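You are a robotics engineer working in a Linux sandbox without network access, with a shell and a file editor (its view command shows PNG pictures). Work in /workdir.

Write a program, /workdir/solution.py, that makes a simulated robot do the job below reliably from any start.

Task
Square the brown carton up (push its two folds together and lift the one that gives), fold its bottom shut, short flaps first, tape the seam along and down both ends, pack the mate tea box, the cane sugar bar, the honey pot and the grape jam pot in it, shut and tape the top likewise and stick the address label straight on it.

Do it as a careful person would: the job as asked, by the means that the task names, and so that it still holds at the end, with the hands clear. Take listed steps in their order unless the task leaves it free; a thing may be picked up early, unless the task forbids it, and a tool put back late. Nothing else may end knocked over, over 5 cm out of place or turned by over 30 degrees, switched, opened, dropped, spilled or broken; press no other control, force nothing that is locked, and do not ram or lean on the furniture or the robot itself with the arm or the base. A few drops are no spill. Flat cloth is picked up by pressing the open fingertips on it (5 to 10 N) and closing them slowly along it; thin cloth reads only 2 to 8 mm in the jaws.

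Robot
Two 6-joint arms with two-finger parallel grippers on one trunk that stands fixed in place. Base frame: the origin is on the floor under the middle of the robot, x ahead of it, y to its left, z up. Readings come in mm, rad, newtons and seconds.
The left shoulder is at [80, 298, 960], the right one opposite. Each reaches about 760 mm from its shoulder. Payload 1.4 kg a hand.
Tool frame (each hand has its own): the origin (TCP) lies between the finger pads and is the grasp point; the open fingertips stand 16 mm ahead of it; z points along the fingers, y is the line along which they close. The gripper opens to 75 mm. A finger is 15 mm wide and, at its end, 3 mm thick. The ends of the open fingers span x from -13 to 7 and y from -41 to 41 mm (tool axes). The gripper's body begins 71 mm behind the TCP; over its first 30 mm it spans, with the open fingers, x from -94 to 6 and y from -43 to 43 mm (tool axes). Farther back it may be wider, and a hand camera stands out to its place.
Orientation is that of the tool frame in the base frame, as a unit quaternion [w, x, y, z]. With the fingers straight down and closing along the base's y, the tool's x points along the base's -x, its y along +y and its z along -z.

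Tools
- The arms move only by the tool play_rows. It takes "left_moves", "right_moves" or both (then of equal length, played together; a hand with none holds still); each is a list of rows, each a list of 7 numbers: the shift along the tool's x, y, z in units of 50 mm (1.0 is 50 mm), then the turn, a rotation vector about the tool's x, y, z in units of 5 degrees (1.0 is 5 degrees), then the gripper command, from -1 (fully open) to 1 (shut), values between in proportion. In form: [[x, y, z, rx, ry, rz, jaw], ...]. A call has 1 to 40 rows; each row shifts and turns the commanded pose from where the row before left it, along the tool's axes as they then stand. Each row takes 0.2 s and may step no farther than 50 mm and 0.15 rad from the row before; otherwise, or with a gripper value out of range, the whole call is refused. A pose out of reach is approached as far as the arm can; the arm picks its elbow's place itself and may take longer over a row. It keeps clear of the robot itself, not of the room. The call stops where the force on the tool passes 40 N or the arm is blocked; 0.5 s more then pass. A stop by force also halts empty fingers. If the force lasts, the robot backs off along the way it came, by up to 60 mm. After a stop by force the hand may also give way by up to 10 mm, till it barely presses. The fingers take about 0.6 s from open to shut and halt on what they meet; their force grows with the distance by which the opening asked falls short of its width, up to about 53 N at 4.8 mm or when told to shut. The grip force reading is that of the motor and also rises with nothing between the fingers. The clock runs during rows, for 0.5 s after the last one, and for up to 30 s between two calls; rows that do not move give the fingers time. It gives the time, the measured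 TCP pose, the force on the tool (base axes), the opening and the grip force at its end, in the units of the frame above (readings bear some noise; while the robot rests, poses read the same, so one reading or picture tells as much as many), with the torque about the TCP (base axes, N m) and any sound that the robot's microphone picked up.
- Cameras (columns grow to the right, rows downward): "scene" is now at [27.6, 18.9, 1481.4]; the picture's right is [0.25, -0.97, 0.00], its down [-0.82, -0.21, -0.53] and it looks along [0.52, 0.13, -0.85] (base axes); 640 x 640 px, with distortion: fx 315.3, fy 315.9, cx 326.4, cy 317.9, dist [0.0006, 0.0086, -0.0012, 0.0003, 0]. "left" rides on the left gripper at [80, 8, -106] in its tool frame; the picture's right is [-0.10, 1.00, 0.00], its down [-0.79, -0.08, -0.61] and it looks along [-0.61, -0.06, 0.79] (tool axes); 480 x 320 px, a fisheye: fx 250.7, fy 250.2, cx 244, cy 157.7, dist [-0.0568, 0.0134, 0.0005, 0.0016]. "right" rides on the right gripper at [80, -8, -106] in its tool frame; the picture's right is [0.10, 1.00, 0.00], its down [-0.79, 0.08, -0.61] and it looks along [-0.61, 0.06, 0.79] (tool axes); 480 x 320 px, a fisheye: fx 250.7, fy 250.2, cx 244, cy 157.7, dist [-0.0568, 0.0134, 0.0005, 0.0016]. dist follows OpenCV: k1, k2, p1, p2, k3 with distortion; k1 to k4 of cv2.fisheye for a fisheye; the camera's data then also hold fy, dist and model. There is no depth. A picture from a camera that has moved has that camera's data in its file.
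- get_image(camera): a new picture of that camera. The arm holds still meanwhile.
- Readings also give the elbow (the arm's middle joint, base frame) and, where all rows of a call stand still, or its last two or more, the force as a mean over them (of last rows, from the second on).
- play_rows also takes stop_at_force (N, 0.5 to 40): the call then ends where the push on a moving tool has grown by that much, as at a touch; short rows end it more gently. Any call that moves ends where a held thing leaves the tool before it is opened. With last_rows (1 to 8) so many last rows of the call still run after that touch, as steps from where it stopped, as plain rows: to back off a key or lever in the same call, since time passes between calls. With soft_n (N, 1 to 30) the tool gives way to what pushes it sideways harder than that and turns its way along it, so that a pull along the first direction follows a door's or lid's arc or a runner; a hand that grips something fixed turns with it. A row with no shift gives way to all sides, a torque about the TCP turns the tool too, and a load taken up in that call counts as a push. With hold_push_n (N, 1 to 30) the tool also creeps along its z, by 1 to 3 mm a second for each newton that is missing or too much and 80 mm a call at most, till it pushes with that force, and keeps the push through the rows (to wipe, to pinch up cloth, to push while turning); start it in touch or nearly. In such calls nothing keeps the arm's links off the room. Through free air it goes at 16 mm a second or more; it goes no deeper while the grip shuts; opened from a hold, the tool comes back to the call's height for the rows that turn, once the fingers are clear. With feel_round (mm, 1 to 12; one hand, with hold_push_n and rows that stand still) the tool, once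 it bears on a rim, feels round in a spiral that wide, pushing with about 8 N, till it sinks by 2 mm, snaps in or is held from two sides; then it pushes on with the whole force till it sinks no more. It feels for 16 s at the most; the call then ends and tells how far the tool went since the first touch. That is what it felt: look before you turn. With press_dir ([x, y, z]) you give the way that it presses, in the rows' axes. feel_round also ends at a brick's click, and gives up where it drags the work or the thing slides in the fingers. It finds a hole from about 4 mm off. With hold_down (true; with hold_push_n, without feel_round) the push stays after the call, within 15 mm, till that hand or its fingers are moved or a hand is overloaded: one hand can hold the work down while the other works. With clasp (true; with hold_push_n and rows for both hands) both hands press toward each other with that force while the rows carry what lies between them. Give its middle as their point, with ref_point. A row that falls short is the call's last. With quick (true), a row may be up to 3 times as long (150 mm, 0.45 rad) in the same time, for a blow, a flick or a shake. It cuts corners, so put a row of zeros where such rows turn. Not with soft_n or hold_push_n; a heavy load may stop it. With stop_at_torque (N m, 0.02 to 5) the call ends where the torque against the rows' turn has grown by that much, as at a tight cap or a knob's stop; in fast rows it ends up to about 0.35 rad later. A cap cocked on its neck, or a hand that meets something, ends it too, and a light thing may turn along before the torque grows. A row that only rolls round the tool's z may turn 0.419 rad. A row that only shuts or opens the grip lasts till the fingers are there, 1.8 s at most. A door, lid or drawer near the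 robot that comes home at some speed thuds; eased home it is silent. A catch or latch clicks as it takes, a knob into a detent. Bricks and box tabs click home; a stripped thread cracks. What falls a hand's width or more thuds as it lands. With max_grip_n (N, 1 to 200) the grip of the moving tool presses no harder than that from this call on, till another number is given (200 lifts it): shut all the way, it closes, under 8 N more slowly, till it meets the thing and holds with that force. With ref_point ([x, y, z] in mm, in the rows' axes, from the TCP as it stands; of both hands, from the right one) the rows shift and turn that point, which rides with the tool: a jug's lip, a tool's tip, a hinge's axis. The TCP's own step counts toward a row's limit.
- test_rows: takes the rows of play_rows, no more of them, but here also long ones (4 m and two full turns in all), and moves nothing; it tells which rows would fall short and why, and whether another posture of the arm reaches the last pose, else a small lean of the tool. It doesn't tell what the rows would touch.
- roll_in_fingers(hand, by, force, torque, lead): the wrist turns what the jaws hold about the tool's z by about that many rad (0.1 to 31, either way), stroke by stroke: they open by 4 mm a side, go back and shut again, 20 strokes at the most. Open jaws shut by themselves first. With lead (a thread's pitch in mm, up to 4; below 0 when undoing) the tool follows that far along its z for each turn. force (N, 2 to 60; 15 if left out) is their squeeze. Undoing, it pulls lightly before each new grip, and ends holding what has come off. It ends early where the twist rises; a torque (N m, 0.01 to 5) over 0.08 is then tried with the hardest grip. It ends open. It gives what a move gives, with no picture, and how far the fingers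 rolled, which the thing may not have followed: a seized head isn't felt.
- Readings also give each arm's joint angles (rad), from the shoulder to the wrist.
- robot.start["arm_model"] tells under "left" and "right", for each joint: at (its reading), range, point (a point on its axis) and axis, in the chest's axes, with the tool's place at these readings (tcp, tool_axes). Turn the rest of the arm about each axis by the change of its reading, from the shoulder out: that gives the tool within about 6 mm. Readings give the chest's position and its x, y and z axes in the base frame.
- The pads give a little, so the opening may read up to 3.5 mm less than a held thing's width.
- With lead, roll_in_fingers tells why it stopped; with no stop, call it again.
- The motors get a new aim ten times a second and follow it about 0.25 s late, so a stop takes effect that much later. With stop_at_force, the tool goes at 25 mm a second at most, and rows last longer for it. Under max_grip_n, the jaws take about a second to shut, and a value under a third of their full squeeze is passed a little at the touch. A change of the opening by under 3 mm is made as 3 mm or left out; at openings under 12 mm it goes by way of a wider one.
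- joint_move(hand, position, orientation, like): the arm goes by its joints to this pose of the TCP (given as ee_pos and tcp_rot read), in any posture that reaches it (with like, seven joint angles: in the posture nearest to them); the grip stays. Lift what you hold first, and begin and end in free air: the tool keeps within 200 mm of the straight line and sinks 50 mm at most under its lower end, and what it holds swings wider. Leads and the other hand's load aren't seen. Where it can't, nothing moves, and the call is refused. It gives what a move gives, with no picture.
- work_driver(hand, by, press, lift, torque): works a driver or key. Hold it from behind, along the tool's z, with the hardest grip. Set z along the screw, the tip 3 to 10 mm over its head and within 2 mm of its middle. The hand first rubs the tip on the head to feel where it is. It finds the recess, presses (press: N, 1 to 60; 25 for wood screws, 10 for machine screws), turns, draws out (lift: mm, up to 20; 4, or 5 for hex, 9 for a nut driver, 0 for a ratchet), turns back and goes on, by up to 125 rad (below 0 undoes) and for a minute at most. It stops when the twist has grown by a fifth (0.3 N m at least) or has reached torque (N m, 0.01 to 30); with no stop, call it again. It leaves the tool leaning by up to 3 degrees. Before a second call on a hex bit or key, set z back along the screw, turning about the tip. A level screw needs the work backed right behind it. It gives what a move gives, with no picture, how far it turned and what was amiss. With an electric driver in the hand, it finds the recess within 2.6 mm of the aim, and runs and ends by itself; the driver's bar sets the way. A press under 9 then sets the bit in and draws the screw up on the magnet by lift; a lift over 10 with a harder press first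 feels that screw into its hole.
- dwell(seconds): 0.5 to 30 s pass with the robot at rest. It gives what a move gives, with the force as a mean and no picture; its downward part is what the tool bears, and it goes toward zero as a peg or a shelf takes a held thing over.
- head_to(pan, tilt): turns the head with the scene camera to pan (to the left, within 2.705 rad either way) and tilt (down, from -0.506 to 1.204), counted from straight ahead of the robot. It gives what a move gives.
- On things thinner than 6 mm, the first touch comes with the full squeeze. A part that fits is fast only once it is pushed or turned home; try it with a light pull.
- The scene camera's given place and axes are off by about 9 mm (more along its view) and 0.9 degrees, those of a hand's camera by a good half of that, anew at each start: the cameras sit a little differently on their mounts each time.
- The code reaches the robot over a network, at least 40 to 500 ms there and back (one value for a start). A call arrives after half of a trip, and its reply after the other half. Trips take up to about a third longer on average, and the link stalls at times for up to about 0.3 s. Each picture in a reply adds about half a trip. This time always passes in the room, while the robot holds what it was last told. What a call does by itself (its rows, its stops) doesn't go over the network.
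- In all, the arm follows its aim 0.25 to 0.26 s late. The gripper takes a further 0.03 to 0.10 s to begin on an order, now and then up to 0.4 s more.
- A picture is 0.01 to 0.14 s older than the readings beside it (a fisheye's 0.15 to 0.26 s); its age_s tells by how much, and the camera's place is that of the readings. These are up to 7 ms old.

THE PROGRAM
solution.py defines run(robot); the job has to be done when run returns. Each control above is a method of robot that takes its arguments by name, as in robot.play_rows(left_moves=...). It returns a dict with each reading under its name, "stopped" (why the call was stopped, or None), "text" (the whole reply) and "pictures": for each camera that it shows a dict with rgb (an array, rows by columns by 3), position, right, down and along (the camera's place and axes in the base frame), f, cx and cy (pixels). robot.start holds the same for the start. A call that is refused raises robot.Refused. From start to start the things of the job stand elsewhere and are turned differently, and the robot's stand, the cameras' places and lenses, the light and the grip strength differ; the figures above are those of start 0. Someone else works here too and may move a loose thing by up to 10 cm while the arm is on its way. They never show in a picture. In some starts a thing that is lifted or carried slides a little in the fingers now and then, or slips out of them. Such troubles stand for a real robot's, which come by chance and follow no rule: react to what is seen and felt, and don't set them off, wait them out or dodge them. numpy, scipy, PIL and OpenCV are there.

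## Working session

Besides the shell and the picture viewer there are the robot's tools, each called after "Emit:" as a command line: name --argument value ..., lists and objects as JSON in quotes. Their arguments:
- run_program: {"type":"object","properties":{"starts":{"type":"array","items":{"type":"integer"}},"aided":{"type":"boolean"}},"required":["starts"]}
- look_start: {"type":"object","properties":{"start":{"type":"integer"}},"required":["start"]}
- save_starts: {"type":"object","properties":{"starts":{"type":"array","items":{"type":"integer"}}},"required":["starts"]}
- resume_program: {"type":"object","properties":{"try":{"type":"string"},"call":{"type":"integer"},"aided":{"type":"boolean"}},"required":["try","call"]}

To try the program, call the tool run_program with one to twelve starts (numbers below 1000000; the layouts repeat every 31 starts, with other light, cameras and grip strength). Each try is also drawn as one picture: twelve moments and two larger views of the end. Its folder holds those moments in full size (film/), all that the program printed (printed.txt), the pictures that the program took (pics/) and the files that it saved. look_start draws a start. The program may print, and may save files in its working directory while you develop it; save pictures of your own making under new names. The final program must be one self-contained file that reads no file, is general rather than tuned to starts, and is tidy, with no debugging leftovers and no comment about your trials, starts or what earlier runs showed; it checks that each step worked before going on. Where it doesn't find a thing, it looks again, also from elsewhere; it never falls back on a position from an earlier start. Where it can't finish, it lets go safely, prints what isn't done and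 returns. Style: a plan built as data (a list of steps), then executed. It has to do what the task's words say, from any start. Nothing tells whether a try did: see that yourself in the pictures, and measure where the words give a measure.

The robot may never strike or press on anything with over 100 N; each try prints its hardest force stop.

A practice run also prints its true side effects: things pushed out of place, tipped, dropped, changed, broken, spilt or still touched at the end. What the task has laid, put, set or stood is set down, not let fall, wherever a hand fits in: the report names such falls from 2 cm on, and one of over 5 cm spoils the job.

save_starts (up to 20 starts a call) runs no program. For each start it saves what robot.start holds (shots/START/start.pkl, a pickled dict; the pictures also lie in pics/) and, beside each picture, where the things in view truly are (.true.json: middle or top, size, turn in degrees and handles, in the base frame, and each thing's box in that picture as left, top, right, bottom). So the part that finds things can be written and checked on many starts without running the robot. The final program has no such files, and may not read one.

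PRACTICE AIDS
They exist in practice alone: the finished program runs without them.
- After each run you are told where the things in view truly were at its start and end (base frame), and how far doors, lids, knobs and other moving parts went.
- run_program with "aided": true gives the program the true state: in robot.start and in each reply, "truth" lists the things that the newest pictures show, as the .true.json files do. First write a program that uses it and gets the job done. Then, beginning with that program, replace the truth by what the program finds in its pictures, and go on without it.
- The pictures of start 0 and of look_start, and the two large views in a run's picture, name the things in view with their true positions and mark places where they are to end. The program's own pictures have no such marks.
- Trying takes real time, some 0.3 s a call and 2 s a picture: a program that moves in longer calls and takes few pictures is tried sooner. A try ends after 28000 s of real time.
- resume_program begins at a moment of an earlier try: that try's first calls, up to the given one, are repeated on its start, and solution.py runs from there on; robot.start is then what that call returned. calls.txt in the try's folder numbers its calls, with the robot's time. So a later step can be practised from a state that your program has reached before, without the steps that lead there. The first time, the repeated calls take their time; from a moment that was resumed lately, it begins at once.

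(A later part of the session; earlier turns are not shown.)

```bash
cd /workdir; cat src/70* src/72* src/76* src/78*
```

```text
# ---------------------------------------------------------------- keeping track of things

TABLE_SPOTS = np.column_stack(grid((420, 620), (-450, -150, 150, 450)))


class Job:
    """The robot, and what it knows of the things on the table."""

    def __init__(self, arms, eyes):
        self.arms, self.eyes = arms, eyes
        self.poses, self.table, self.carton, self.guesses = {}, None, None, []
        self.gun_home = self.gun_ready = self.label_on = None
        self.packed, self.attempt = [], 0

    def around(self, *skip):
        skip += tuple(load.name for load in self.arms.load.values() if load)
        return Bench({name: pose for name, pose in self.poses.items() if name not in skip}, *self.table)

    def everything(self, *skip):
        return FLOOR + self.around(*skip) + self.carton.boxes() if self.carton else UNKNOWN_ROOM

    def park(self):
        for hand in sorted(HANDS, key=lambda hand: -self.arms.tip(hand)[2]):
            self.arms.park(hand, self.everything())

    def expect(self, *states):
        """Notes how the carton should stand after the next move, and how else it may."""
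        self.guesses = [*states, self.carton]

    def look_at_carton(self):
        self.carton = (self.guesses or [self.carton])[0]
        self.park()
        self.carton, self.guesses = self.eyes.carton(self.guesses or [self.carton]), []
        return self.carton

    def views(self, near):
        """Pictures of the table: from the head, and then from above its parts, beginning at `near`."""
        self.park()
        yield self.eyes.look()
        for spot in sorted([near, *TABLE_SPOTS], key=lambda spot: norm(spot - near)):
            cost, path = easiest(vantage_path(hand, self.eyes.mounts[hand], spot, self.everything())
                                 for hand in HANDS if not self.arms.load[hand])
            if cost < 10:
                self.arms.begin({path.hand: path.q[0]}, self.everything(), FULL_OPENING)
                yield self.eyes.look(path.hand)

    def locate(self, name):
        for view in self.views(self.poses.get(name, vec(500, 0))[:2]):
            sights = find_things(view, [name], self.carton)
            if sights:
                self.poses |= sights
                return sights[name]
        raise Trouble(f"the {name} is nowhere to be seen")

    def confirm(self, name, hand):
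        """Finds a thing's pose more exactly from the hand that is about to take it."""
        pose, shown = LOOKS[name].confirm(self.eyes.look(hand), self.poses[name])
        if shown < 0.4:
            raise Trouble(f"the {name} is not where it was")
        self.poses[name] = pose


def survey(job):
    """Calibrates the arms and cameras on the things that lie about, and finds them all."""
    arms, eyes = job.arms, job.eyes

    def take_stock(view):
        sights = find_things(view, LOOKS)
        if "flat" not in sights:
            raise Trouble("the flat carton is not to be seen")
        x, y, yaw = sights["flat"] = right_way_round(view, sights["flat"])
        job.poses = {name: pose for name, pose in sights.items() if name != "flat"} | {"leaflet": find_leaflet(view)}
        job.table, job.carton = find_table(view), lying(vec(x, y, 0) - heading(yaw) * WIDTH / 2, yaw, 2)
        return sights

    job.park()
    arms.call("head_to", pan=HEAD_PANS[job.attempt % len(HEAD_PANS)], tilt=HEAD_TILT)
    views = [eyes.raw("scene")]
    sights = take_stock(views[0])
    for hand in HANDS:
        for posture in SURVEY_POSTURES[hand]:
            arms.travel(hand, vec(*posture) * DEG, job.everything())
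            views.append(eyes.raw(hand))
        arms.park(hand, job.everything())
    if eyes.calibrate(views, {name: sights[name] for name in LANDMARKS if name in sights}) < 0.3:
        raise Trouble("the cameras do not agree on where things are")
    for name in sorted(LOOKS.keys() - take_stock(eyes.look()).keys()):
        job.locate(name)
# ---------------------------------------------------------------- steps with the carton
# Every step looks at how things stand, does what is missing and checks it, so that it can be tried again.

LIFTER_HEIGHTS = (6, 9, 4, 11, 7)


def pinch(arms, *hands):
    arms.grip(0, *hands)
    if min(map(arms.opening, hands)) < 1:
        raise Trouble("the fingers missed the flap")


def touch_table(arms, goals):
    """Brings the fingertips down to postures at the table's top, slowly at the end."""
    above, below = ({hand: backed(hand, q, Z * (TABLE + high - place_of(hand, q)[2])) for hand, q in goals.items()}
                    for high in (18, -1))
    arms.play(above, 12)
    arms.settle(above, 2.5)
    arms.play({hand: loaded(hand, q, -Z * 2) for hand, q in below.items()}, 4)


def shift_flat(job):
    """Pushes the flat carton about until both hands can get at its folds."""
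    arms = job.arms
    for _ in range(6):
        if job.carton.corner > 35 or squaring_paths(job.carton, job.around())[0] < 5:
            return
        path, states = sound(nudging_plan(job.carton, job.around()), "shift the flat carton")
        hand = path.hand
        arms.begin({hand: path.q[0]}, job.everything(), 0)
        job.expect(states[-1])
        touch_table(arms, {hand: path.q[1]})
        arms.play({hand: [loaded(hand, backed(hand, q, -Z * 5), -Z * 2) for q in path.q[2:-1]]}, 10)
        arms.play({hand: path.q[-1]}, 12)
        job.look_at_carton()


def square_up(job):
    """One hand stops the first fold; the other lifts the second and pushes harder and harder, till the carton opens."""
    arms, flat = job.arms, job.carton
    if flat.corner > 35:
        return
    paths, states = sound(squaring_paths(flat, job.around()), "square the carton up")
    stopper, lifter = "left", "right"

    def squeeze(step, force, pace=7):
        carton, q = states[step], paths[lifter].q[step]
        diagonal = unit(carton.axes @ (X * LENGTH + heading(carton.corner) * WIDTH))
        arms.play({stopper: loaded(stopper, paths[stopper].q[step], diagonal * vec(force, force, 0) - Z * (2 + force / 4)),
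                   lifter: loaded(lifter, backed(lifter, q, Z * rise * (step < 3)), -diagonal * force)}, pace)
        return norm(arms.tip(stopper) - arms.tip(lifter))

    def gives(first):
        span = first
        for force in range(9, 24, 2):
            before, span = span, squeeze(3, force, 10)
            if before - span > 3.5 or first - span > 18:
                return True
        return False

    arms.begin({hand: path.q[0] for hand, path in paths.items()}, job.everything(), 0)
    job.expect(states[-1])
    touch_table(arms, {hand: path.q[1] for hand, path in paths.items()})
    height = arms.tip(lifter)[2] + LIFTER_HEIGHTS[job.attempt % len(LIFTER_HEIGHTS)]
    rise = height + 1 - place_of(lifter, paths[lifter].q[1])[2]
    for _ in range(3):
        squeeze(1, 0)
        squeeze(2, 1.5)
        if abs(height - arms.tip(lifter)[2]) < 1.2:
            break
        rise += height - arms.tip(lifter)[2]
    if squeeze(2, 6) < LENGTH + WIDTH * np.cos(flat.corner * DEG) - 14:
        raise Trouble("a finger missed its fold")
    span = squeeze(3, 7)
    opened = flat.corner > 8 or gives(span)
    for step, force in enumerate((6, 5, 4, 4, 4, 1, 0, 0), 4) if opened else ((3, 3), (2, 0), (1, 0)):
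        squeeze(step, force, 9)
    along = flat.axes[:, 0]
    arms.shift({stopper: Z * 70 - along * 20, lifter: Z * 70 + along * 15})
    if job.look_at_carton().corner <= 35:
        raise Trouble("the carton stayed flat")


def carry(job, path, states):
    """Follows a path that ends with one posture for each state of the carton and one for leaving it."""
    arms, hand = job.arms, path.hand
    arms.begin({hand: path.q[0]}, job.everything(), max(48, path.opening))
    job.expect(states[-1])
    arms.play({hand: path.q[1:-len(states)]}, 10)
    pinch(arms, hand)
    arms.play({hand: [loaded(hand, q, Z * 1.3) for q in path.q[-len(states):-2]]}, 12)
    arms.play({hand: loaded(hand, path.q[-2], -Z)}, 6)
    arms.relax(hand)
    arms.grip(40, hand)
    arms.play({hand: path.q[-1]}, 12)
    carton = job.look_at_carton()
    if carton.axes[:, 2] @ states[-1].axes[:, 2] < 0.9:
        raise Trouble("the carton did not come along")


def stand_bottom_up(job):
    if job.carton.axes[2, 2] < 0.7:
        carry(job, *sound(standing_plan(job.carton, job.around()), "stand the carton up"))


def true_up(job):
    """Card springs back, so the corners are bent well past square before the carton is left square."""
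    arms, tube, things = job.arms, job.carton, job.around()
    if abs(tube.corner - 90) < 5:
        return

    def through(place, swing):
        bent = place.but(corner=152, axes=rot_z(swing) @ goal.axes)
        return shaping_paths([tube] + slid(tube, bent) + slid(bent, goal.but(corner=86)), things)

    goal, = sound(closing_place(job), "fold the flaps")
    plans = (through(place, swing) for place in (goal, tube) for swing in (-40, -55, -25))
    paths, states = sound(cheapest(plans, 4), "true the carton up")
    arms.begin({hand: paths[hand].q[0] for hand in HANDS}, job.everything(), 44)
    job.expect(states[-1])
    arms.play({hand: paths[hand].q[1] for hand in HANDS}, 12)
    pinch(arms, *HANDS)
    for step in range(2, len(states) + 1):
        arms.play({hand: paths[hand].q[step] for hand in HANDS}, 12)
    arms.relax(*HANDS)
    arms.grip(40, *HANDS)
    arms.play({hand: paths[hand].q[-1] for hand in HANDS}, 12)
    if abs(job.look_at_carton().corner - 90) >= 5 + job.attempt:
        raise Trouble("the carton is not square")


def awkwardness(job, place):
    """How hard it is at this place to fold the flaps, and to pack the goods that are still to go in."""
    things = job.around()
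    packing = [packing_path(name, vec(480, 380 * SIDE[hand], 0), place, [])[0]
               for name, hand in (("tea", "left"), ("honey", "right")) if name not in job.packed and place.is_taped()]
    return max([long_flap_paths(place, FLOOR + things)[0], *packing]) + things.crowding(place, 25, 55)


def closing_place(job):
    places = closing_places(job.around(), 90 * job.carton.is_taped())
    return cheapest(((awkwardness(job, place), place) for place in places), 4, 12)


def slide_to(job, goal):
    carry(job, *sound(carrying_path(job.carton, goal, job.around(), [2, 3], 0), "slide the carton"))


def bring_within_reach(job):
    """Slides the open carton to where it can be packed and shut."""
    job.carton = job.carton.facing()
    here = awkwardness(job, job.carton) if job.carton.seam_gap() > 64 else 0
    if here > 4.5:
        there, place = closing_place(job)
        if there < here - 2:
            slide_to(job, place)


def fold_short_flaps(job):
    arms, carton = job.arms, job.carton
    if min(carton.upper[:2]) > 60 or max(carton.upper[2:]) > 25:
        return
    paths, = sound(short_flap_paths(carton, FLOOR + job.around()), "fold the short flaps")
    arms.begin({hand: paths[hand].q[0] for hand in HANDS}, job.everything(), 44)
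    job.expect(carton.folded({0: 78, 1: 78}))
    arms.play({hand: paths[hand].pushing[1:-3] for hand in HANDS}, 10)
    arms.play({hand: paths[hand].q[-3:] for hand in HANDS}, 12)
    if min(job.look_at_carton().upper[:2]) <= 60:
        raise Trouble("a short flap stands open")


def fold_long_flaps(job):
    """Folds both long flaps in so far that they spring back no wider than a hand can span."""
    arms, carton = job.arms, job.carton
    if carton.seam_gap() <= 64:
        return
    bridge, turn, push = sound(long_flap_paths(carton, FLOOR + job.around()), "fold the long flaps")
    away, bridged = carton.wall(3)[1], max(carton.upper[2:]) < 25

    def turning(step, force=vec(0, 0, -6)):
        return loaded("left", turn.q[step + 1], force)

    arms.begin({"left": turn.q[0]}, job.everything(), 44)
    job.expect(carton.folded({0: 87, 1: 87, 2: 40, 3: 48}))
    arms.play({"left": turn.q[1]}, 12)
    pinch(arms, "left")
    if bridged:
        arms.travel("right", bridge.q[0], job.everything(), 10)
        arms.play({"right": [bridge.q[1]] + [loaded("right", q, -Z * 4, vec(-45, 0, -30)) for q in bridge.q[2:4]]}, 10)
    arms.play({"left": [turning(step) for step in range(4)]}, 8)
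    if bridged:
        arms.play({"right": bridge.q[4]}, 12)
    arms.play({"left": turning(4)}, 8)
    job.carton = carton.folded({0: 90, 1: 90, 2: 50})
    arms.travel("right", push.q[0], job.everything(), 0)
    arms.play({"right": push.q[1]}, 10)
    pushes = [loaded("right", q, -carton.flap(3, max(0, angle - 15 * (angle < 80)))[2] * force)
              for q, (angle, _, force) in zip(push.q, push.stops)]
    holds = [turning(4, away * 0.6 * force * np.cos(angle * DEG) - Z * 6) for angle, _, force in push.stops]
    arms.play({"right": pushes[2:], "left": holds[2:]}, 8)
    arms.play({"left": [turning(5, -Z * 3), turning(6, -Z * 3)]}, 8)
    arms.play({"left": turn.q[6:3:-1]}, 8)
    arms.play({"right": [push.q[7], push.q[6], backed("right", push.q[5], Z * 20), backed("right", push.q[5], Z * 70)]}, 10)
    arms.relax("left")
    arms.grip(26, "left")
    arms.shift({"left": carton.flap(2, 42)[1] * 15 - arms.pose("left")[1][:, 2] * 40 + Z * 15})
    if job.look_at_carton().seam_gap() > 64:
        raise Trouble("a long flap stands open")


def upend(job):
    """Both hands clasp the carton that stands bottom up, and swing it on to its end."""
    arms = job.arms
    if job.carton.axes[2, 2] > -0.7:
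        return
    paths, states = sound(upending_plan(job.carton, job.around()), "turn the carton over")
    walls, trim, pads = facing_flaps(states[-1], 1), dict.fromkeys(HANDS, vec(0, 0, 0)), {}
    for hand, wall in walls.items():
        pads[hand] = TIP + Y * FULL_OPENING / 2 * np.sign(forward(hand, paths[hand].q[2])[1][:, 1] @ states[0].wall(wall)[1])

    def clasp(step, force, lift):
        """Soft wrists buckle under a hard squeeze, so it is light and the hands are kept opposite each other."""
        goals = {hand: paths[hand].q[step + 2] for hand in HANDS}
        normals = {hand: states[step].wall(walls[hand])[1] for hand in HANDS}
        arms.play({hand: loaded(hand, backed(hand, q, trim[hand]), Z * lift - normals[hand] * force, pads[hand])
                   for hand, q in goals.items()}, 10)
        for hand, q in goals.items():
            miss = place_of(hand, q) - arms.tip(hand)
            trim[hand] = trim[hand] + (miss - normals[hand] * (miss @ normals[hand])) * 0.4 * (lift > 0)
        if norm(arms.tip("left", pads["left"]) - arms.tip("right", pads["right"])) < WIDTH - 10:
            raise Trouble("the carton slipped from between the hands")

    arms.begin({hand: paths[hand].q[0] for hand in HANDS}, job.everything(), FULL_OPENING)
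    job.expect(states[-1])
    arms.play({hand: paths[hand].q[1] for hand in HANDS}, 12)
    arms.settle({hand: paths[hand].q[1] for hand in HANDS}, 2.5)
    last = len(states) - 1
    lifting = [(step, 5.5, 0.65 * (step < 7)) for step in range(1, last)]
    for stage in [(0, 1, 0), (0, 5.5, 0), *lifting, (last, 5.5, -1), (last, 0, 0)]:
        clasp(*stage)
    arms.play({hand: paths[hand].q[-2:] for hand in HANDS}, 12)
    if job.look_at_carton().axes[2, 2] < -0.7:
        raise Trouble("the carton fell back")


def set_on_bottom(job):
    if job.carton.axes[2, 2] < 0.7:
        carry(job, *sound(righting_plan(job.carton, job.around()), "set the carton on its bottom"))
# ---------------------------------------------------------------- steps with the goods


def take_goods(job, name, plan):
    """Takes one of the goods as the plan for its pose has it; gives the hand's path and the thing's new pose."""
    arms = job.arms
    job.locate(name)
    for stop in (0, 1):
        path, *_ = sound(plan(job.poses[name]), "move the " + name)
        arms.begin({path.hand: path.q[stop]}, job.everything(), FULL_OPENING)
        job.confirm(name, path.hand)
    path, held, pose = sound(plan(job.poses[name]), "move the " + name)
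    hand = path.hand
    arms.begin({hand: path.q[1]}, job.everything(), FULL_OPENING)
    for q in path.q[1:3]:
        arms.play({hand: q}, 12)
        arms.settle({hand: q}, 2.5)
    arms.grip(0, hand, max_grip_n=25)
    arms.grip(0, hand)
    if not held.is_held(arms.opening(hand)):
        raise Trouble(f"the fingers missed the {name}")
    arms.load[hand], held.way_back = held, path.q[3:1:-1]
    arms.play({hand: path.q[3]}, 15)
    return path, pose


def set_down(job, hand, stops):
    """Lowers what the hand holds through these postures, and lets go of it once it stands."""
    arms, held = job.arms, job.arms.load[hand]
    arms.travel(hand, stops[0], job.everything(), pace=30)
    for q in stops[1:]:
        arms.play({hand: q}, 12)
        if arms.tip(hand)[2] > place_of(hand, q)[2] + 18:
            raise Trouble(f"the {held.name} met something on its way down")
        arms.settle({hand: q}, 2.5)
    arms.load[hand] = None
    arms.play({hand: backed(hand, stops[-1], -Z * 7)}, 6)
    arms.grip(held.width + 12, hand, max_grip_n=200)
    arms.play({hand: stops[-2::-1]}, 15)


def park_goods(job, name, reserved, carton):
    path, pose = take_goods(job, name, lambda pose: parking_plan(name, pose, job.around(name), reserved, carton))
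    set_down(job, path.hand, path.q[[4, 7, 9]])
    job.poses[name] = pose


def clear_away(job):
    """Moves the goods that are in the way of the work, or that could not be packed from where they stand."""
    reserved = [WORKING_ROOM] + squaring_room(job.carton, job.around(*GOODS))
    place = closing_places(job.around(*GOODS), 90)[0]
    for name in [*GOODS] * 2:
        pose, things = job.poses[name], job.around(name)
        room = min(box.distance(vec(*pose[:2], TABLE)) for box in reserved)
        if room < GOODS[name][0] / 2 - 10 or packing_path(name, pose, place, things)[0] > 6:
            if parking_plan(name, pose, things, reserved, place)[0] <= 20:
                park_goods(job, name, reserved, place)


def pack(job, name):
    if name in job.packed:
        return
    if packing_path(name, job.poses[name], job.carton, job.around(name))[0] > 8:
        park_goods(job, name, [WORKING_ROOM], job.carton)
    path, _ = take_goods(job, name, lambda pose: packing_path(name, pose, job.carton, job.around(name)))
    set_down(job, path.hand, path.q[4:])
    job.packed.append(name)
    del job.poses[name]
    job.look_at_carton()
# ---------------------------------------------------------------- steps with the label


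def find_label_on_carton(job):
    job.park()
    middle = job.carton.centre[:2]
    pose, shown = STUCK_LABEL.find(job.eyes.look(), middle - 90, middle + 90)
    if shown < 0.3:
        raise Trouble("the label is not on the carton")
    yaw = bearing(job.carton.axes[:, 0])
    job.label_on = vec(*pose[:2], yaw + wrap(pose[2] - yaw, 180))
    return job.label_on


def stick_label(job):
    """Peels the label off its feeder and lays it on the carton's top."""
    arms = job.arms
    if job.label_on is not None:
        return
    pose = job.locate("label")
    path, = sound(label_path(pose, job.carton, FLOOR + job.around("label") + solids("label", pose)[:1]), "stick the label on")
    hand, (peeling, sticking) = path.hand, np.split(path.q, [len(PEELING)])
    arms.begin({hand: peeling[0]}, job.everything(), 24)
    for q in peeling[1:3]:
        arms.play({hand: q}, 10)
        arms.settle({hand: q})
    arms.grip(0, hand)
    arms.play({hand: peeling[3:]}, 8)
    arms.travel(hand, sticking[0], job.everything(), pace=25, trailing=DROOPING_LABEL)
    for q in sticking[1:6]:
        arms.play({hand: q}, 8)
        arms.settle({hand: q})
    arms.grip(10, hand)
    arms.play({hand: sticking[6:]}, 6)
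    find_label_on_carton(job)


def smooth_label(job):
    arms = job.arms
    path, = sound(wiping_path(job.label_on, job.carton, FLOOR + job.around()), "smooth the label down")
    hand = path.hand
    arms.begin({hand: path.q[0]}, job.everything(), 0)
    for above, first, last, off in path.q.reshape(-1, 4, 6):
        arms.play({hand: [above, first]}, 10)
        arms.play({hand: [loaded(hand, q, -Z * 3) for q in (first, last)]}, 10)
        arms.play({hand: off}, 10)
    arms.shift({hand: Z * 40})
    if abs(find_label_on_carton(job)[2] - bearing(job.carton.axes[:, 0])) > 10:
        raise Trouble("the label is not straight")
```

```bash
cd /workdir; for s in 0 10; do echo "=== $s"; grep -v "find \(tea\|sugar\|honey\|jam\|gun\|flat\) scene\|roll \[" runs/103_start$s/out.txt | cut -c1-200; done
```

```text
=== 0
#4 find label scene [635 322 -29] 0.86 [2 0 2]
calibrated 0.50
#31 find label scene [629 326 -31] 0.78 [-4  4  0]
== #31 survey done t=69 cpu 20
== #45 turn_gun done t=112 cpu 1
#48 confirm honey right [358 -201    0] 0.75 [-1  0  0]
#50 confirm honey right [358 -201    0] 0.71 [-1  0  0]
#62 MOVED honey pot [ 452. -320.  796.] -> [ 455. -321.  773.] 0 since 61
#70 confirm jam right [527 -197    0] 0.74 [-4 -1  0]
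#72 confirm jam right [526 -198    0] 0.73 [-5 -2  0]
#84 MOVED grape jam pot [ 556. -323.  795.] -> [ 558. -322.  772.] 1 since 83
== #88 clear_away done t=179 cpu 8
#114 LOOK 409/0.98 409/0.98 C[449 115 807] yaw -98 up [-57   8   0] corner 58 U[0 0 0 0] L[0 0 0 0] ERR [-2  3 -1] 1 -0 [ 0  0  0 -1] 
== #114 square_up done t=229 cpu 5
#124 LOOK 397/0.97 278/0.63 C[445 -20 868] yaw -63 up [ 0  0 57] corner 63 U[-2 -1 -2  7] L[0 0 0 0] ERR [-2  1  1] 1 0 [-2 -1 -4  6] 
== #124 stand_bottom_up done t=270 cpu 6
#143 LOOK 440/0.97 441/0.97 C[455  -9 868] yaw -63 up [ 0  0 57] corner 86 U[-4  1 -3  5] L[0 0 0 0] ERR [-1  2  1] 0 1 [-3  2 -3  4] 
== #143 true_up done t=318 cpu 11
#151 LOOK 416/0.98 416/0.98 C[452  -6 868] yaw -63 up [ 0  0 57] corner 88 U[77 73 -5  1] L[0 0 0 0] ERR [-1  1  1] 0 0 [ 0  0 -3  2] 
== #151 fold_short_flaps done t=356 cpu 8
#171 LOOK 367/0.98 367/0.98 C[457 -10 868] yaw -61 up [ 0  0 57] corner 91 U[87 87 35 50] L[0 0 0 0] ERR [-1  2  1] 1 0 [-1  1  0 -3] 
== #171 fold_long_flaps done t=433 cpu 8
#181 LOOK 336/0.95 336/0.95 C[453 -18 868] yaw -26 up [ 0  0 57] corner 92 U[39 81 34 54] L[0 0 0 0] ERR [-1  0  1] 2 1 [-49  -6  -1   2] 
== #181 turn_for_taping done t=461 cpu 8
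== #188 ready_gun done t=482 cpu 0
#201 LOOK 172/0.97 C[446 -25 868] yaw -24 up [ 0  0 57] corner 92 U[100  92 100  87] L[0 0 0 0] ERR [-2  0  1] 0 1 [10  2 10 -3] l[-77  11  53] F[ 2   0 -14] w51
#203 GRIP 0.50 [ 5.3 -0.2  5.2] [ 0.  -0.6 -0.3]
#244 LOOK 262/0.96 C[449 -26 868] yaw -24 up [ 0  0 57] corner 91 U[40 81 84 84] L[0 0 0 0] ERR [1 0 1] -1 0 [-50  -9  -7  -6] 
== #244 tape_seam done t=602 cpu 11
== #250 put_gun_aside done t=621 cpu 0
#271 LOOK 281/0.97 231/0.96 C[439 -23 857] yaw -193 up [-56  12   0] corner 90 U[0 0 0 1] L[90 90 90 90] ERR [-2  1  3] 73 0 [ 0 -1 -1  1] 
== #271 upend done t=671 cpu 5
#282 LOOK 351/0.97 216/0.62 C[438 -20 792] yaw 105 up [ 0  0 57] corner 90 U[ 1 -1  6 -4] L[90 90 90 90] ERR [-2  0  0] -0 0 [ 0 -2  5 -3] 
== #282 set_on_bottom done t=718 cpu 7
#285 confirm tea left [347 434 103] 0.94 [0 1 0]
#287 confirm tea left [346 435 104] 0.91 [-1  2  1]
#305 MOVED mate tea box [479. -62. 812.] -> [480. -63. 781.] 8 since 304
#311 LOOK 332/0.95 C[440 -20 792] yaw -75 up [ 0  0 57] corner 90 U[ 0  0 -4  6] L[90 90 90 90] ERR [-2 -1  0] -0 0 [-1 -1 -3  5] 
packed tea [51  25 -25] -1 0 311
== #311 pack done t=773 cpu 5
#314 confirm sugar left [456 489 147] 1.00 [-1  1  0]
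#316 confirm sugar left [456 487 147] 1.00 [-1 -1  0]
#335 MOVED cane sugar bar [425. -83. 807.] -> [424. -83. 776.] 9 since 334
#341 MOVED mate tea box [483. -63. 768.] -> [491. -61. 768.] 0 since 340
#341 MOVED cane sugar bar [425. -86. 773.] -> [422. -87. 765.] 0 since 340
#344 LOOK 326/0.94 C[434 -21 792] yaw -74 up [ 0  0 57] corner 90 U[-1  2 -4  6] L[90 90 90 90] ERR [-3  0  0] 0 0 [-3  1 -4  6] 
packed sugar [59 -34 -28] -1 0 344
== #344 pack done t=834 cpu 6
#347 confirm honey right [454 -319    0] 0.67 [-1  1  0]
#349 confirm honey right [451 -316    0] 0.46 [-4  4  0]
#358 MOVED honey pot [ 453. -321.  831.] -> [ 477. -268.  763.] 0 since 357
#358 STOP stopped in row 5 (right hand): the held thing left the tool; the commanded pose is now the measured one
#358 TROUBLE pack the honey: stopped in row 5 (right hand): the held thing left the tool; the commanded pose is now the measured one [('set_down', 2266), ('travel', 519), ('play', 456), ('send', 469)]
== #363 free_hands done t=873 cpu 0
#364 LOOK 326/0.95 C[434 -21 792] yaw -74 up [ 0  0 57] corner 90 U[-1  2 -4  6] L[90 90 90 90] ERR [-3  0  0] -0 0 [-2  1 -4  6] 
#365 find label scene [629 326 -31] 0.78 [-4  4  0]
== #365 take_stock_again done t=873 cpu 3
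#368 confirm honey right [475 -267    0] 0.66 [-2  1  0]
#370 confirm honey right [471 -267    0] 0.67 [-6  1  0]
#387 MOVED honey pot [396.  43. 802.] -> [400.  46. 773.] 5 since 386
#396 LOOK 316/0.95 C[431 -21 792] yaw -72 up [ 0  0 57] corner 90 U[-2  2 -4  5] L[90 90 90 90] ERR [-3  1  0] 0 0 [-3  1 -4  6] 
packed honey [-74 -16 -23] -28 0 396
== #396 pack done t=932 cpu 7
#399 confirm jam right [547 -319    0] 0.71 [-9  4  0]
#401 confirm jam right [540 -319    0] 0.56 [-16   4   0]
#407 MOVED grape jam pot [ 556. -323.  763.] -> [ 565. -331.  763.] 0 since 406
#407 STOP stopped in row 1 (right hand): the held thing left the tool; the commanded pose is now the measured one
#407 TROUBLE pack the jam: stopped in row 1 (right hand): the held thing left the tool; the commanded pose is now the measured one [('pack', 2301), ('take_goods', 2254), ('grip', 489), ('send', 469)]
== #412 free_hands done t=962 cpu 0
#413 LOOK 317/0.95 C[431 -21 792] yaw -72 up [ 0  0 57] corner 90 U[-2  2 -4  5] L[90 90 90 90] ERR [-3  1  0] 0 0 [-3  1 -4  6] 
#414 find label scene [629 326 -31] 0.77 [-4  4  0]
== #414 take_stock_again done t=962 cpu 3
#417 confirm jam right [557 -329    0] 0.71 [-10   3   0]
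#419 confirm jam right [551 -328    0] 0.55 [-16   4   0]
#425 MOVED grape jam pot [ 567. -332.  763.] -> [ 577. -341.  763.] 0 since 424
#426 TROUBLE pack the jam: the fingers missed the jam [('succeeds', 2564), ('pack', 2553), ('pack', 2301), ('take_goods', 2257)]
== #430 free_hands done t=995 cpu 0
#431 LOOK 317/0.95 C[430 -21 792] yaw -72 up [ 0  0 57] corner 90 U[-2  2 -4  5] L[90 90 90 90] ERR [-4  1  0] 0 0 [-3  1 -4  6] 
#432 find label scene [629 326 -31] 0.77 [-4  4  0]
== #432 take_stock_again done t=995 cpu 3
#435 confirm jam right [572 -336    0] 0.69 [-5  5  0]
#437 confirm jam right [561 -333    0] 0.51 [-16   8   0]
#442 MOVED grape jam pot [ 577. -341.  763.] -> [ 588. -345.  763.] 0 since 441
#443 TROUBLE pack the jam: the fingers missed the jam [('succeeds', 2564), ('pack', 2553), ('pack', 2301), ('take_goods', 2257)]
== #447 free_hands done t=1027 cpu 0
#448 LOOK 318/0.95 C[431 -21 792] yaw -72 up [ 0  0 57] corner 90 U[-2  2 -4  5] L[90 90 90 90] ERR [-3  1  0] 0 0 [-3  1 -4  6] 
#449 find label scene [629 326 -31] 0.77 [-4  4  0]
== #449 take_stock_again done t=1027 cpu 4
#452 confirm jam right [583 -339    0] 0.69 [-5  6  0]
#454 confirm jam right [577 -335    0] 0.57 [-11  10   0]
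#459 MOVED grape jam pot [ 588. -345.  763.] -> [ 592. -358.  763.] 0 since 458
#460 TROUBLE pack the jam: the fingers missed the jam [('succeeds', 2564), ('pack', 2553), ('pack', 2301), ('take_goods', 2257)]
== #464 free_hands done t=1060 cpu 0
#465 LOOK 316/0.94 C[431 -21 792] yaw -72 up [ 0  0 57] corner 90 U[-2  2 -4  5] L[90 90 90 90] ERR [-3  1  0] 0 0 [-3  1 -4  6] 
#466 find label scene [629 326 -31] 0.78 [-4  4  0]
== #466 take_stock_again done t=1060 cpu 4
#469 confirm jam right [587 -352    0] 0.69 [-5  6  0]
#471 confirm jam right [581 -348    0] 0.58 [-11  10   0]
#477 MOVED grape jam pot [ 592. -358.  763.] -> [ 595. -370.  763.] 0 since 476
#477 STOP stopped in row 1 (right hand): the held thing left the tool; the commanded pose is now the measured one
#477 TROUBLE pack the jam: stopped in row 1 (right hand): the held thing left the tool; the commanded pose is now the measured one [('pack', 2301), ('take_goods', 2254), ('grip', 489), ('send', 469)]
== #482 free_hands done t=1092 cpu 0
GAVE UP pack the jam
=== 10
#4 find label scene [587 277  17] 0.95 [-12  -5   0]
calibrated 0.49
#31 find label scene [599 284  17] 0.88 [0 2 0]
== #31 survey done t=64 cpu 19
== #44 turn_gun done t=103 cpu 1
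#47 confirm jam right [506 -296    0] 0.91 [-1  0  0]
#49 confirm jam right [506 -296    0] 0.82 [-1  0  0]
#60 MOVED grape jam pot [ 457. -420.  796.] -> [ 458. -421.  771.] 0 since 59
== #64 clear_away done t=132 cpu 6
#90 LOOK 287/0.97 287/0.97 C[510  -9 795] yaw -88 up [-57  -2   0] corner 43 U[0 0 0 0] L[0 0 0 0] ERR [-1  0  0] 0 0 [0 0 0 0] 
== #90 square_up done t=178 cpu 5
#101 LOOK 273/0.94 192/0.58 C[443 -26 868] yaw -65 up [ 0  0 57] corner 54 U[ 2  0 -2  6] L[0 0 0 0] ERR [-4  0  1] 0 2 [ 2  0 -2  6] 
== #101 stand_bottom_up done t=216 cpu 5
#120 LOOK 319/0.95 320/0.95 C[456 -13 868] yaw -63 up [ 0  0 57] corner 84 U[-3  4 -4  1] L[0 0 0 0] ERR [-3  1  1] -1 1 [-3  2 -3  2] 
#120 TROUBLE square the carton up: the carton is not square [('succeeds', 2564), ('true_up', 1912)]
#121 LOOK 320/0.96 C[456 -13 868] yaw -63 up [ 0  0 57] corner 84 U[-3  3 -4  1] L[0 0 0 0] ERR [-3  1  1] -1 1 [-3  2 -3  3] 
#122 find label scene [599 284  17] 0.88 [0 2 0]
== #122 take_stock_again done t=261 cpu 4
#140 LOOK 319/0.95 319/0.95 C[454 -14 868] yaw -62 up [ 0  0 57] corner 83 U[-3  3 -4  2] L[0 0 0 0] ERR [-3  1  1] -1 0 [-3  3 -3  3] 
#140 TROUBLE square the carton up: the carton is not square [('succeeds', 2564), ('true_up', 1912)]
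#141 LOOK 316/0.95 C[454 -13 868] yaw -62 up [ 0  0 57] corner 83 U[-3  3 -5  2] L[0 0 0 0] ERR [-3  1  1] -1 0 [-3  3 -3  3] 
#142 find label scene [599 284  17] 0.89 [0 2 0]
== #142 take_stock_again done t=310 cpu 5
#160 LOOK 321/0.95 321/0.95 C[456 -14 868] yaw -62 up [ 0  0 57] corner 84 U[-4  3 -4  1] L[0 0 0 0] ERR [-2  1  1] -1 1 [-3  2 -2  3] 
== #160 true_up done t=363 cpu 10
#168 LOOK 291/0.96 292/0.96 C[455 -14 868] yaw -61 up [ 0  0 57] corner 88 U[72 77 -4 -1] L[0 0 0 0] ERR [-1  0  1] -0 0 [ 0  1 -2  1] 
== #168 fold_short_flaps done t=401 cpu 5
#188 LOOK 252/0.97 250/0.97 C[459 -20 868] yaw -59 up [ 0  0 57] corner 90 U[87 88 34 46] L[0 0 0 0] ERR [-2  0  1] 0 -0 [ 0  1  0 -5] 
== #188 fold_long_flaps done t=473 cpu 7
#198 LOOK 237/0.95 237/0.95 C[448 -15 868] yaw -30 up [ 0  0 57] corner 90 U[88 79 34 48] L[0 0 0 0] ERR [-3 -1  1] -0 -1 [ 0 -8 -1 -2] 
== #198 turn_for_taping done t=500 cpu 6
== #203 ready_gun done t=515 cpu 0
#217 LOOK 124/0.65 C[441 -24 868] yaw -27 up [ 0  0 57] corner 90 U[-9 92 88 83] L[0 0 0 0] ERR [-4 -1  1] 0 -0 [-99   2   0  -7] l[-74  15  54] F[ 2  -1 -14] w52
#219 GRIP 0.66 [-0.6  0.1  0.9] [ 0.  -0.7 -0. ]
#260 LOOK 173/0.93 C[443 -26 868] yaw -26 up [ 0  0 57] corner 91 U[39 72 88 82] L[0 0 0 0] ERR [-2 -2  1] 0 1 [-51 -18  -2  -8] 
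== #260 tape_seam done t=629 cpu 9
== #266 put_gun_aside done t=645 cpu 0
#286 LOOK 185/0.95 150/0.93 C[423 -23 857] yaw -193 up [-56  13   0] corner 90 U[0 0 0 0] L[90 90 90 90] ERR [-3 -2  3] -151 0 [ 0  0 -1  1] 
== #286 upend done t=693 cpu 5
#298 LOOK 266/0.95 173/0.64 C[436 -33 792] yaw 115 up [ 0  0 57] corner 90 U[ 3 -4  5 -4] L[90 90 90 90] ERR [-4  0  0] -1 0 [ 2 -3  4 -3] 
== #298 set_on_bottom done t=741 cpu 6
#301 confirm tea left [492 472 149] 0.87 [1 -1  0]
#302 MOVED mate tea box [491. 473. 761.] -> [535. 453. 761.] 0 since 301
#303 MOVED mate tea box [535. 453. 761.] -> [546. 448. 761.] 0 since 302
#303 confirm tea left [518 460 149] 0.90 [-28  12  -1]
#304 MOVED mate tea box [546. 448. 761.] -> [568. 438. 761.] 0 since 303
#319 TROUBLE pack the tea: the tea met something on its way down [('succeeds', 2564), ('pack', 2553), ('pack', 2302), ('set_down', 2270)]
#323 MOVED mate tea box [565. 432. 850.] -> [568. 433. 788.] 31 since 322
#326 MOVED mate tea box [566. 432. 783.] -> [573. 428. 761.] 0 since 325
== #328 free_hands done t=800 cpu 0
#329 LOOK 263/0.95 C[435 -39 792] yaw -63 up [ 0  0 57] corner 90 U[-3  3 -3  0] L[90 90 90 90] ERR [-4  0  0] -1 0 [-3  2 -3  0] 
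#330 find label scene [599 284  17] 0.89 [0 2 0]
== #330 take_stock_again done t=800 cpu 3
#333 confirm tea left [573 427 148] 0.90 [0 -1 -1]
#335 confirm tea left [576 428 149] 0.91 [3 0 0]
#354 MOVED mate tea box [486. -71. 810.] -> [487. -71. 777.] 6 since 353
#360 LOOK 241/0.94 C[440 -37 792] yaw -62 up [ 0  0 57] corner 90 U[-3  3 -3  5] L[90 90 90 90] ERR [-3  0  0] -0 0 [-3  1 -2  4] 
packed tea [50  26 -25] 0 0 360
== #360 pack done t=852 cpu 6
#363 confirm sugar left [454 305 145] 0.99 [1 -1  0]
#365 confirm sugar left [454 307 146] 0.87 [1 1 1]
#388 MOVED cane sugar bar [441. -99. 801.] -> [ 441. -101.  778.] 10 since 387
#394 MOVED mate tea box [493. -69. 768.] -> [501. -65. 768.] 0 since 393
#394 MOVED cane sugar bar [ 440. -105.  772.] -> [ 438. -106.  765.] 0 since 393
#397 LOOK 239/0.95 C[436 -39 792] yaw -61 up [ 0  0 57] corner 90 U[-3  3 -3  4] L[90 90 90 90] ERR [-4  0  0] -1 0 [-3  2 -3  3] 
packed sugar [58 -35 -28] -3 0 397
== #397 pack done t=910 cpu 5
#400 confirm honey right [401 -280    0] 0.64 [2 -2  0]
#402 confirm honey right [402 -280    0] 0.63 [3 -2  0]
#418 MOVED honey pot [388.   8. 808.] -> [389.   9. 779.] 2 since 417
#424 LOOK 235/0.94 C[431 -41 792] yaw -60 up [ 0  0 57] corner 90 U[-3  4 -3  2] L[90 90 90 90] ERR [-4  0  0] -1 0 [-3  2 -3  3] 
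packed honey [-66 -20 -23] 18 0 424
== #424 pack done t=963 cpu 7
#427 confirm jam right [456 -422    0] 0.65 [-2 -2  0]
#429 confirm jam right [456 -425    0] 0.60 [-2 -5  0]
#451 MOVED honey pot [382.   6. 770.] -> [371.   3. 770.] 0 since 450
#451 MOVED grape jam pot [433.  43. 783.] -> [436.  45. 770.] 0 since 450
#454 LOOK 232/0.95 C[435 -37 792] yaw -62 up [ 0  0 57] corner 90 U[-3  2 -4  3] L[90 90 90 90] ERR [-4  0  0] -1 0 [-4  2 -3  4] 
packed jam [-73  32 -23] -3 0 454
== #454 pack done t=1018 cpu 7
#462 LOOK 217/0.95 217/0.95 C[436 -38 792] yaw -62 up [ 0  0 57] corner 90 U[66 70 -4  0] L[90 90 90 90] ERR [-2 -1  0] -0 0 [ 0  3 -2  0] 
== #462 fold_short_flaps done t=1053 cpu 6
#468 MOVED mate tea box [499. -63. 768.] -> [509. -56. 768.] 0 since 467
#468 MOVED cane sugar bar [ 435. -103.  765.] -> [ 449. -101.  765.] 0 since 467
#469 MOVED cane sugar bar [ 449. -101.  765.] -> [ 451. -111.  765.] 0 since 468
#469 MOVED grape jam pot [434.  44. 770.] -> [436.  37. 770.] 0 since 468
#482 LOOK 195/0.95 122/0.38 C[439 -42 792] yaw -60 up [ 0  0 57] corner 90 U[86 84 32 49] L[90 90 90 90] ERR [-4 -1  0] -0 0 [-1 -3 -2  0] 
== #482 fold_long_flaps done t=1127 cpu 7
#486 MOVED mate tea box [507. -64. 768.] -> [519. -40. 768.] 0 since 485
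#486 MOVED cane sugar bar [ 446. -111.  765.] -> [ 480. -106.  765.] 0 since 485
#486 MOVED grape jam pot [436.  37. 770.] -> [416.  28. 770.] 0 since 485
#492 LOOK 187/0.94 187/0.93 C[449 -44 792] yaw -37 up [ 0  0 57] corner 90 U[34 77 31 50] L[90 90 90 90] ERR [-3 -1  0] 1 0 [-53 -10  -2   0] 
== #492 turn_for_taping done t=1152 cpu 7
== #497 ready_gun done t=1168 cpu 0
#511 LOOK 80/0.91 C[446 -45 792] yaw -36 up [ 0  0 57] corner 90 U[34 92 92 90] L[90 90 90 90] ERR [-4 -1  0] 0 0 [-56   2   3   0] l[-75   2  54] F[ 2   0 -14] w51
#513 GRIP 0.59 [-0.8 -0.3 -4.6] [ 0. -0. -0.]
#554 LOOK 139/0.95 C[447 -46 792] yaw -36 up [ 0  0 57] corner 90 U[34 89 89 82] L[90 90 90 90] ERR [-3 -2  0] 0 0 [-56   0  -1  -8] 
== #554 tape_seam done t=1283 cpu 10
== #560 put_gun_aside done t=1299 cpu 0
== #574 put_gun_back done t=1326 cpu 1
#575 find label scene [599 284  17] 0.89 [0 2 0]
#603 find stuck scene [433 -84 142] 0.00 [165 -536   -5]
#603 TROUBLE stick the label on: the label is not on the carton [('succeeds', 2564), ('stick_label', 2340), ('find_label_on_carton', 2314)]
#604 LOOK 143/0.95 C[447 -45 792] yaw -36 up [ 0  0 57] corner 90 U[34 89 95 82] L[90 90 90 90] ERR [-3 -1  0] 0 0 [-56  -1   5  -8] 
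#605 find label scene [706 -33 -54] 0.30 [440 -481  157]
== #605 take_stock_again done t=1372 cpu 3
#606 find label scene [706 -32 -55] 0.29 [440 -479  156]
#608 find label left [706  -2  48] 0.20 [115 -336   11]
#610 find label left [589 562 -86] 0.10 [-4  67 -77]
#612 find label left [674 -32 -29] 0.29 [245 -230   21]
#614 find label left [342 482 -77] 0.15 [-42   7 -87]
#617 find label right [673 -55   7] 0.31 [395 -462  157]
#619 MOVED address label [266. 399. 988.] -> [355. 440. 740.] 0 since 618
#649 find stuck scene [433 -84 142] 0.00 [ 78 -524   30]
#649 TROUBLE stick the label on: the label is not on the carton [('succeeds', 2564), ('stick_label', 2340), ('find_label_on_carton', 2314)]
#650 LOOK 140/0.95 C[447 -45 792] yaw -36 up [ 0  0 57] corner 90 U[34 93 95 82] L[90 90 90 90] ERR [-3 -1  0] 0 0 [-56   3   4  -8] 
#651 find label scene [706 -33 -54] 0.29 [351 -473 -166]
== #651 take_stock_again done t=1453 cpu 3
#652 find label scene [706 -33 -54] 0.29 [351 -473 -166]
#654 find label right [673 -57   7] 0.31 [318 -497 -105]
#689 find stuck scene [433 -85 142] 0.00 [ 78 -525   30]
#689 TROUBLE stick the label on: the label is not on the carton [('succeeds', 2564), ('stick_label', 2340), ('find_label_on_carton', 2314)]
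#690 LOOK 143/0.95 C[447 -45 792] yaw -36 up [ 0  0 57] corner 90 U[34 89 95 82] L[90 90 90 90] ERR [-3 -1  0] 0 0 [-56  -1   5  -8] 
#691 find label scene [706 -33 -54] 0.29 [351 -473 -166]
== #691 take_stock_again done t=1519 cpu 3
#692 find label scene [706 -33 -54] 0.29 [351 -473 -166]
#694 find label right [673 -56   6] 0.30 [318 -496 -106]
#697 find label left [668 -29 -31] 0.23 [313 -469 -143]
#700 find label right [294 -288  -85] 0.00 [-61 -728  163]
#703 find label left [436 458  23] 0.33 [81  18 -89]
#730 find stuck scene [409 -66 142] 0.00 [ 54 -506   30]
#730 TROUBLE stick the label on: the label is not on the carton [('succeeds', 2564), ('stick_label', 2340), ('find_label_on_carton', 2314)]
#731 LOOK 139/0.95 C[447 -46 792] yaw -36 up [ 0  0 57] corner 90 U[34 93 94 87] L[90 90 90 90] ERR [-3 -1  0] 1 0 [-56   3   4  -4] 
#732 find label scene [706 -33 -54] 0.29 [351 -473 -166]
== #732 take_stock_again done t=1610 cpu 3
#733 find label scene [706 -33 -54] 0.29 [351 -473 -166]
#735 find label left [362 452 -68] 0.31 [ 7  12 180]
#767 find stuck scene [433 -84 142] 0.00 [ 78 -524   30]
#767 TROUBLE stick the label on: the label is not on the carton [('succeeds', 2564), ('stick_label', 2340), ('find_label_on_carton', 2314)]
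GAVE UP stick the label on
```

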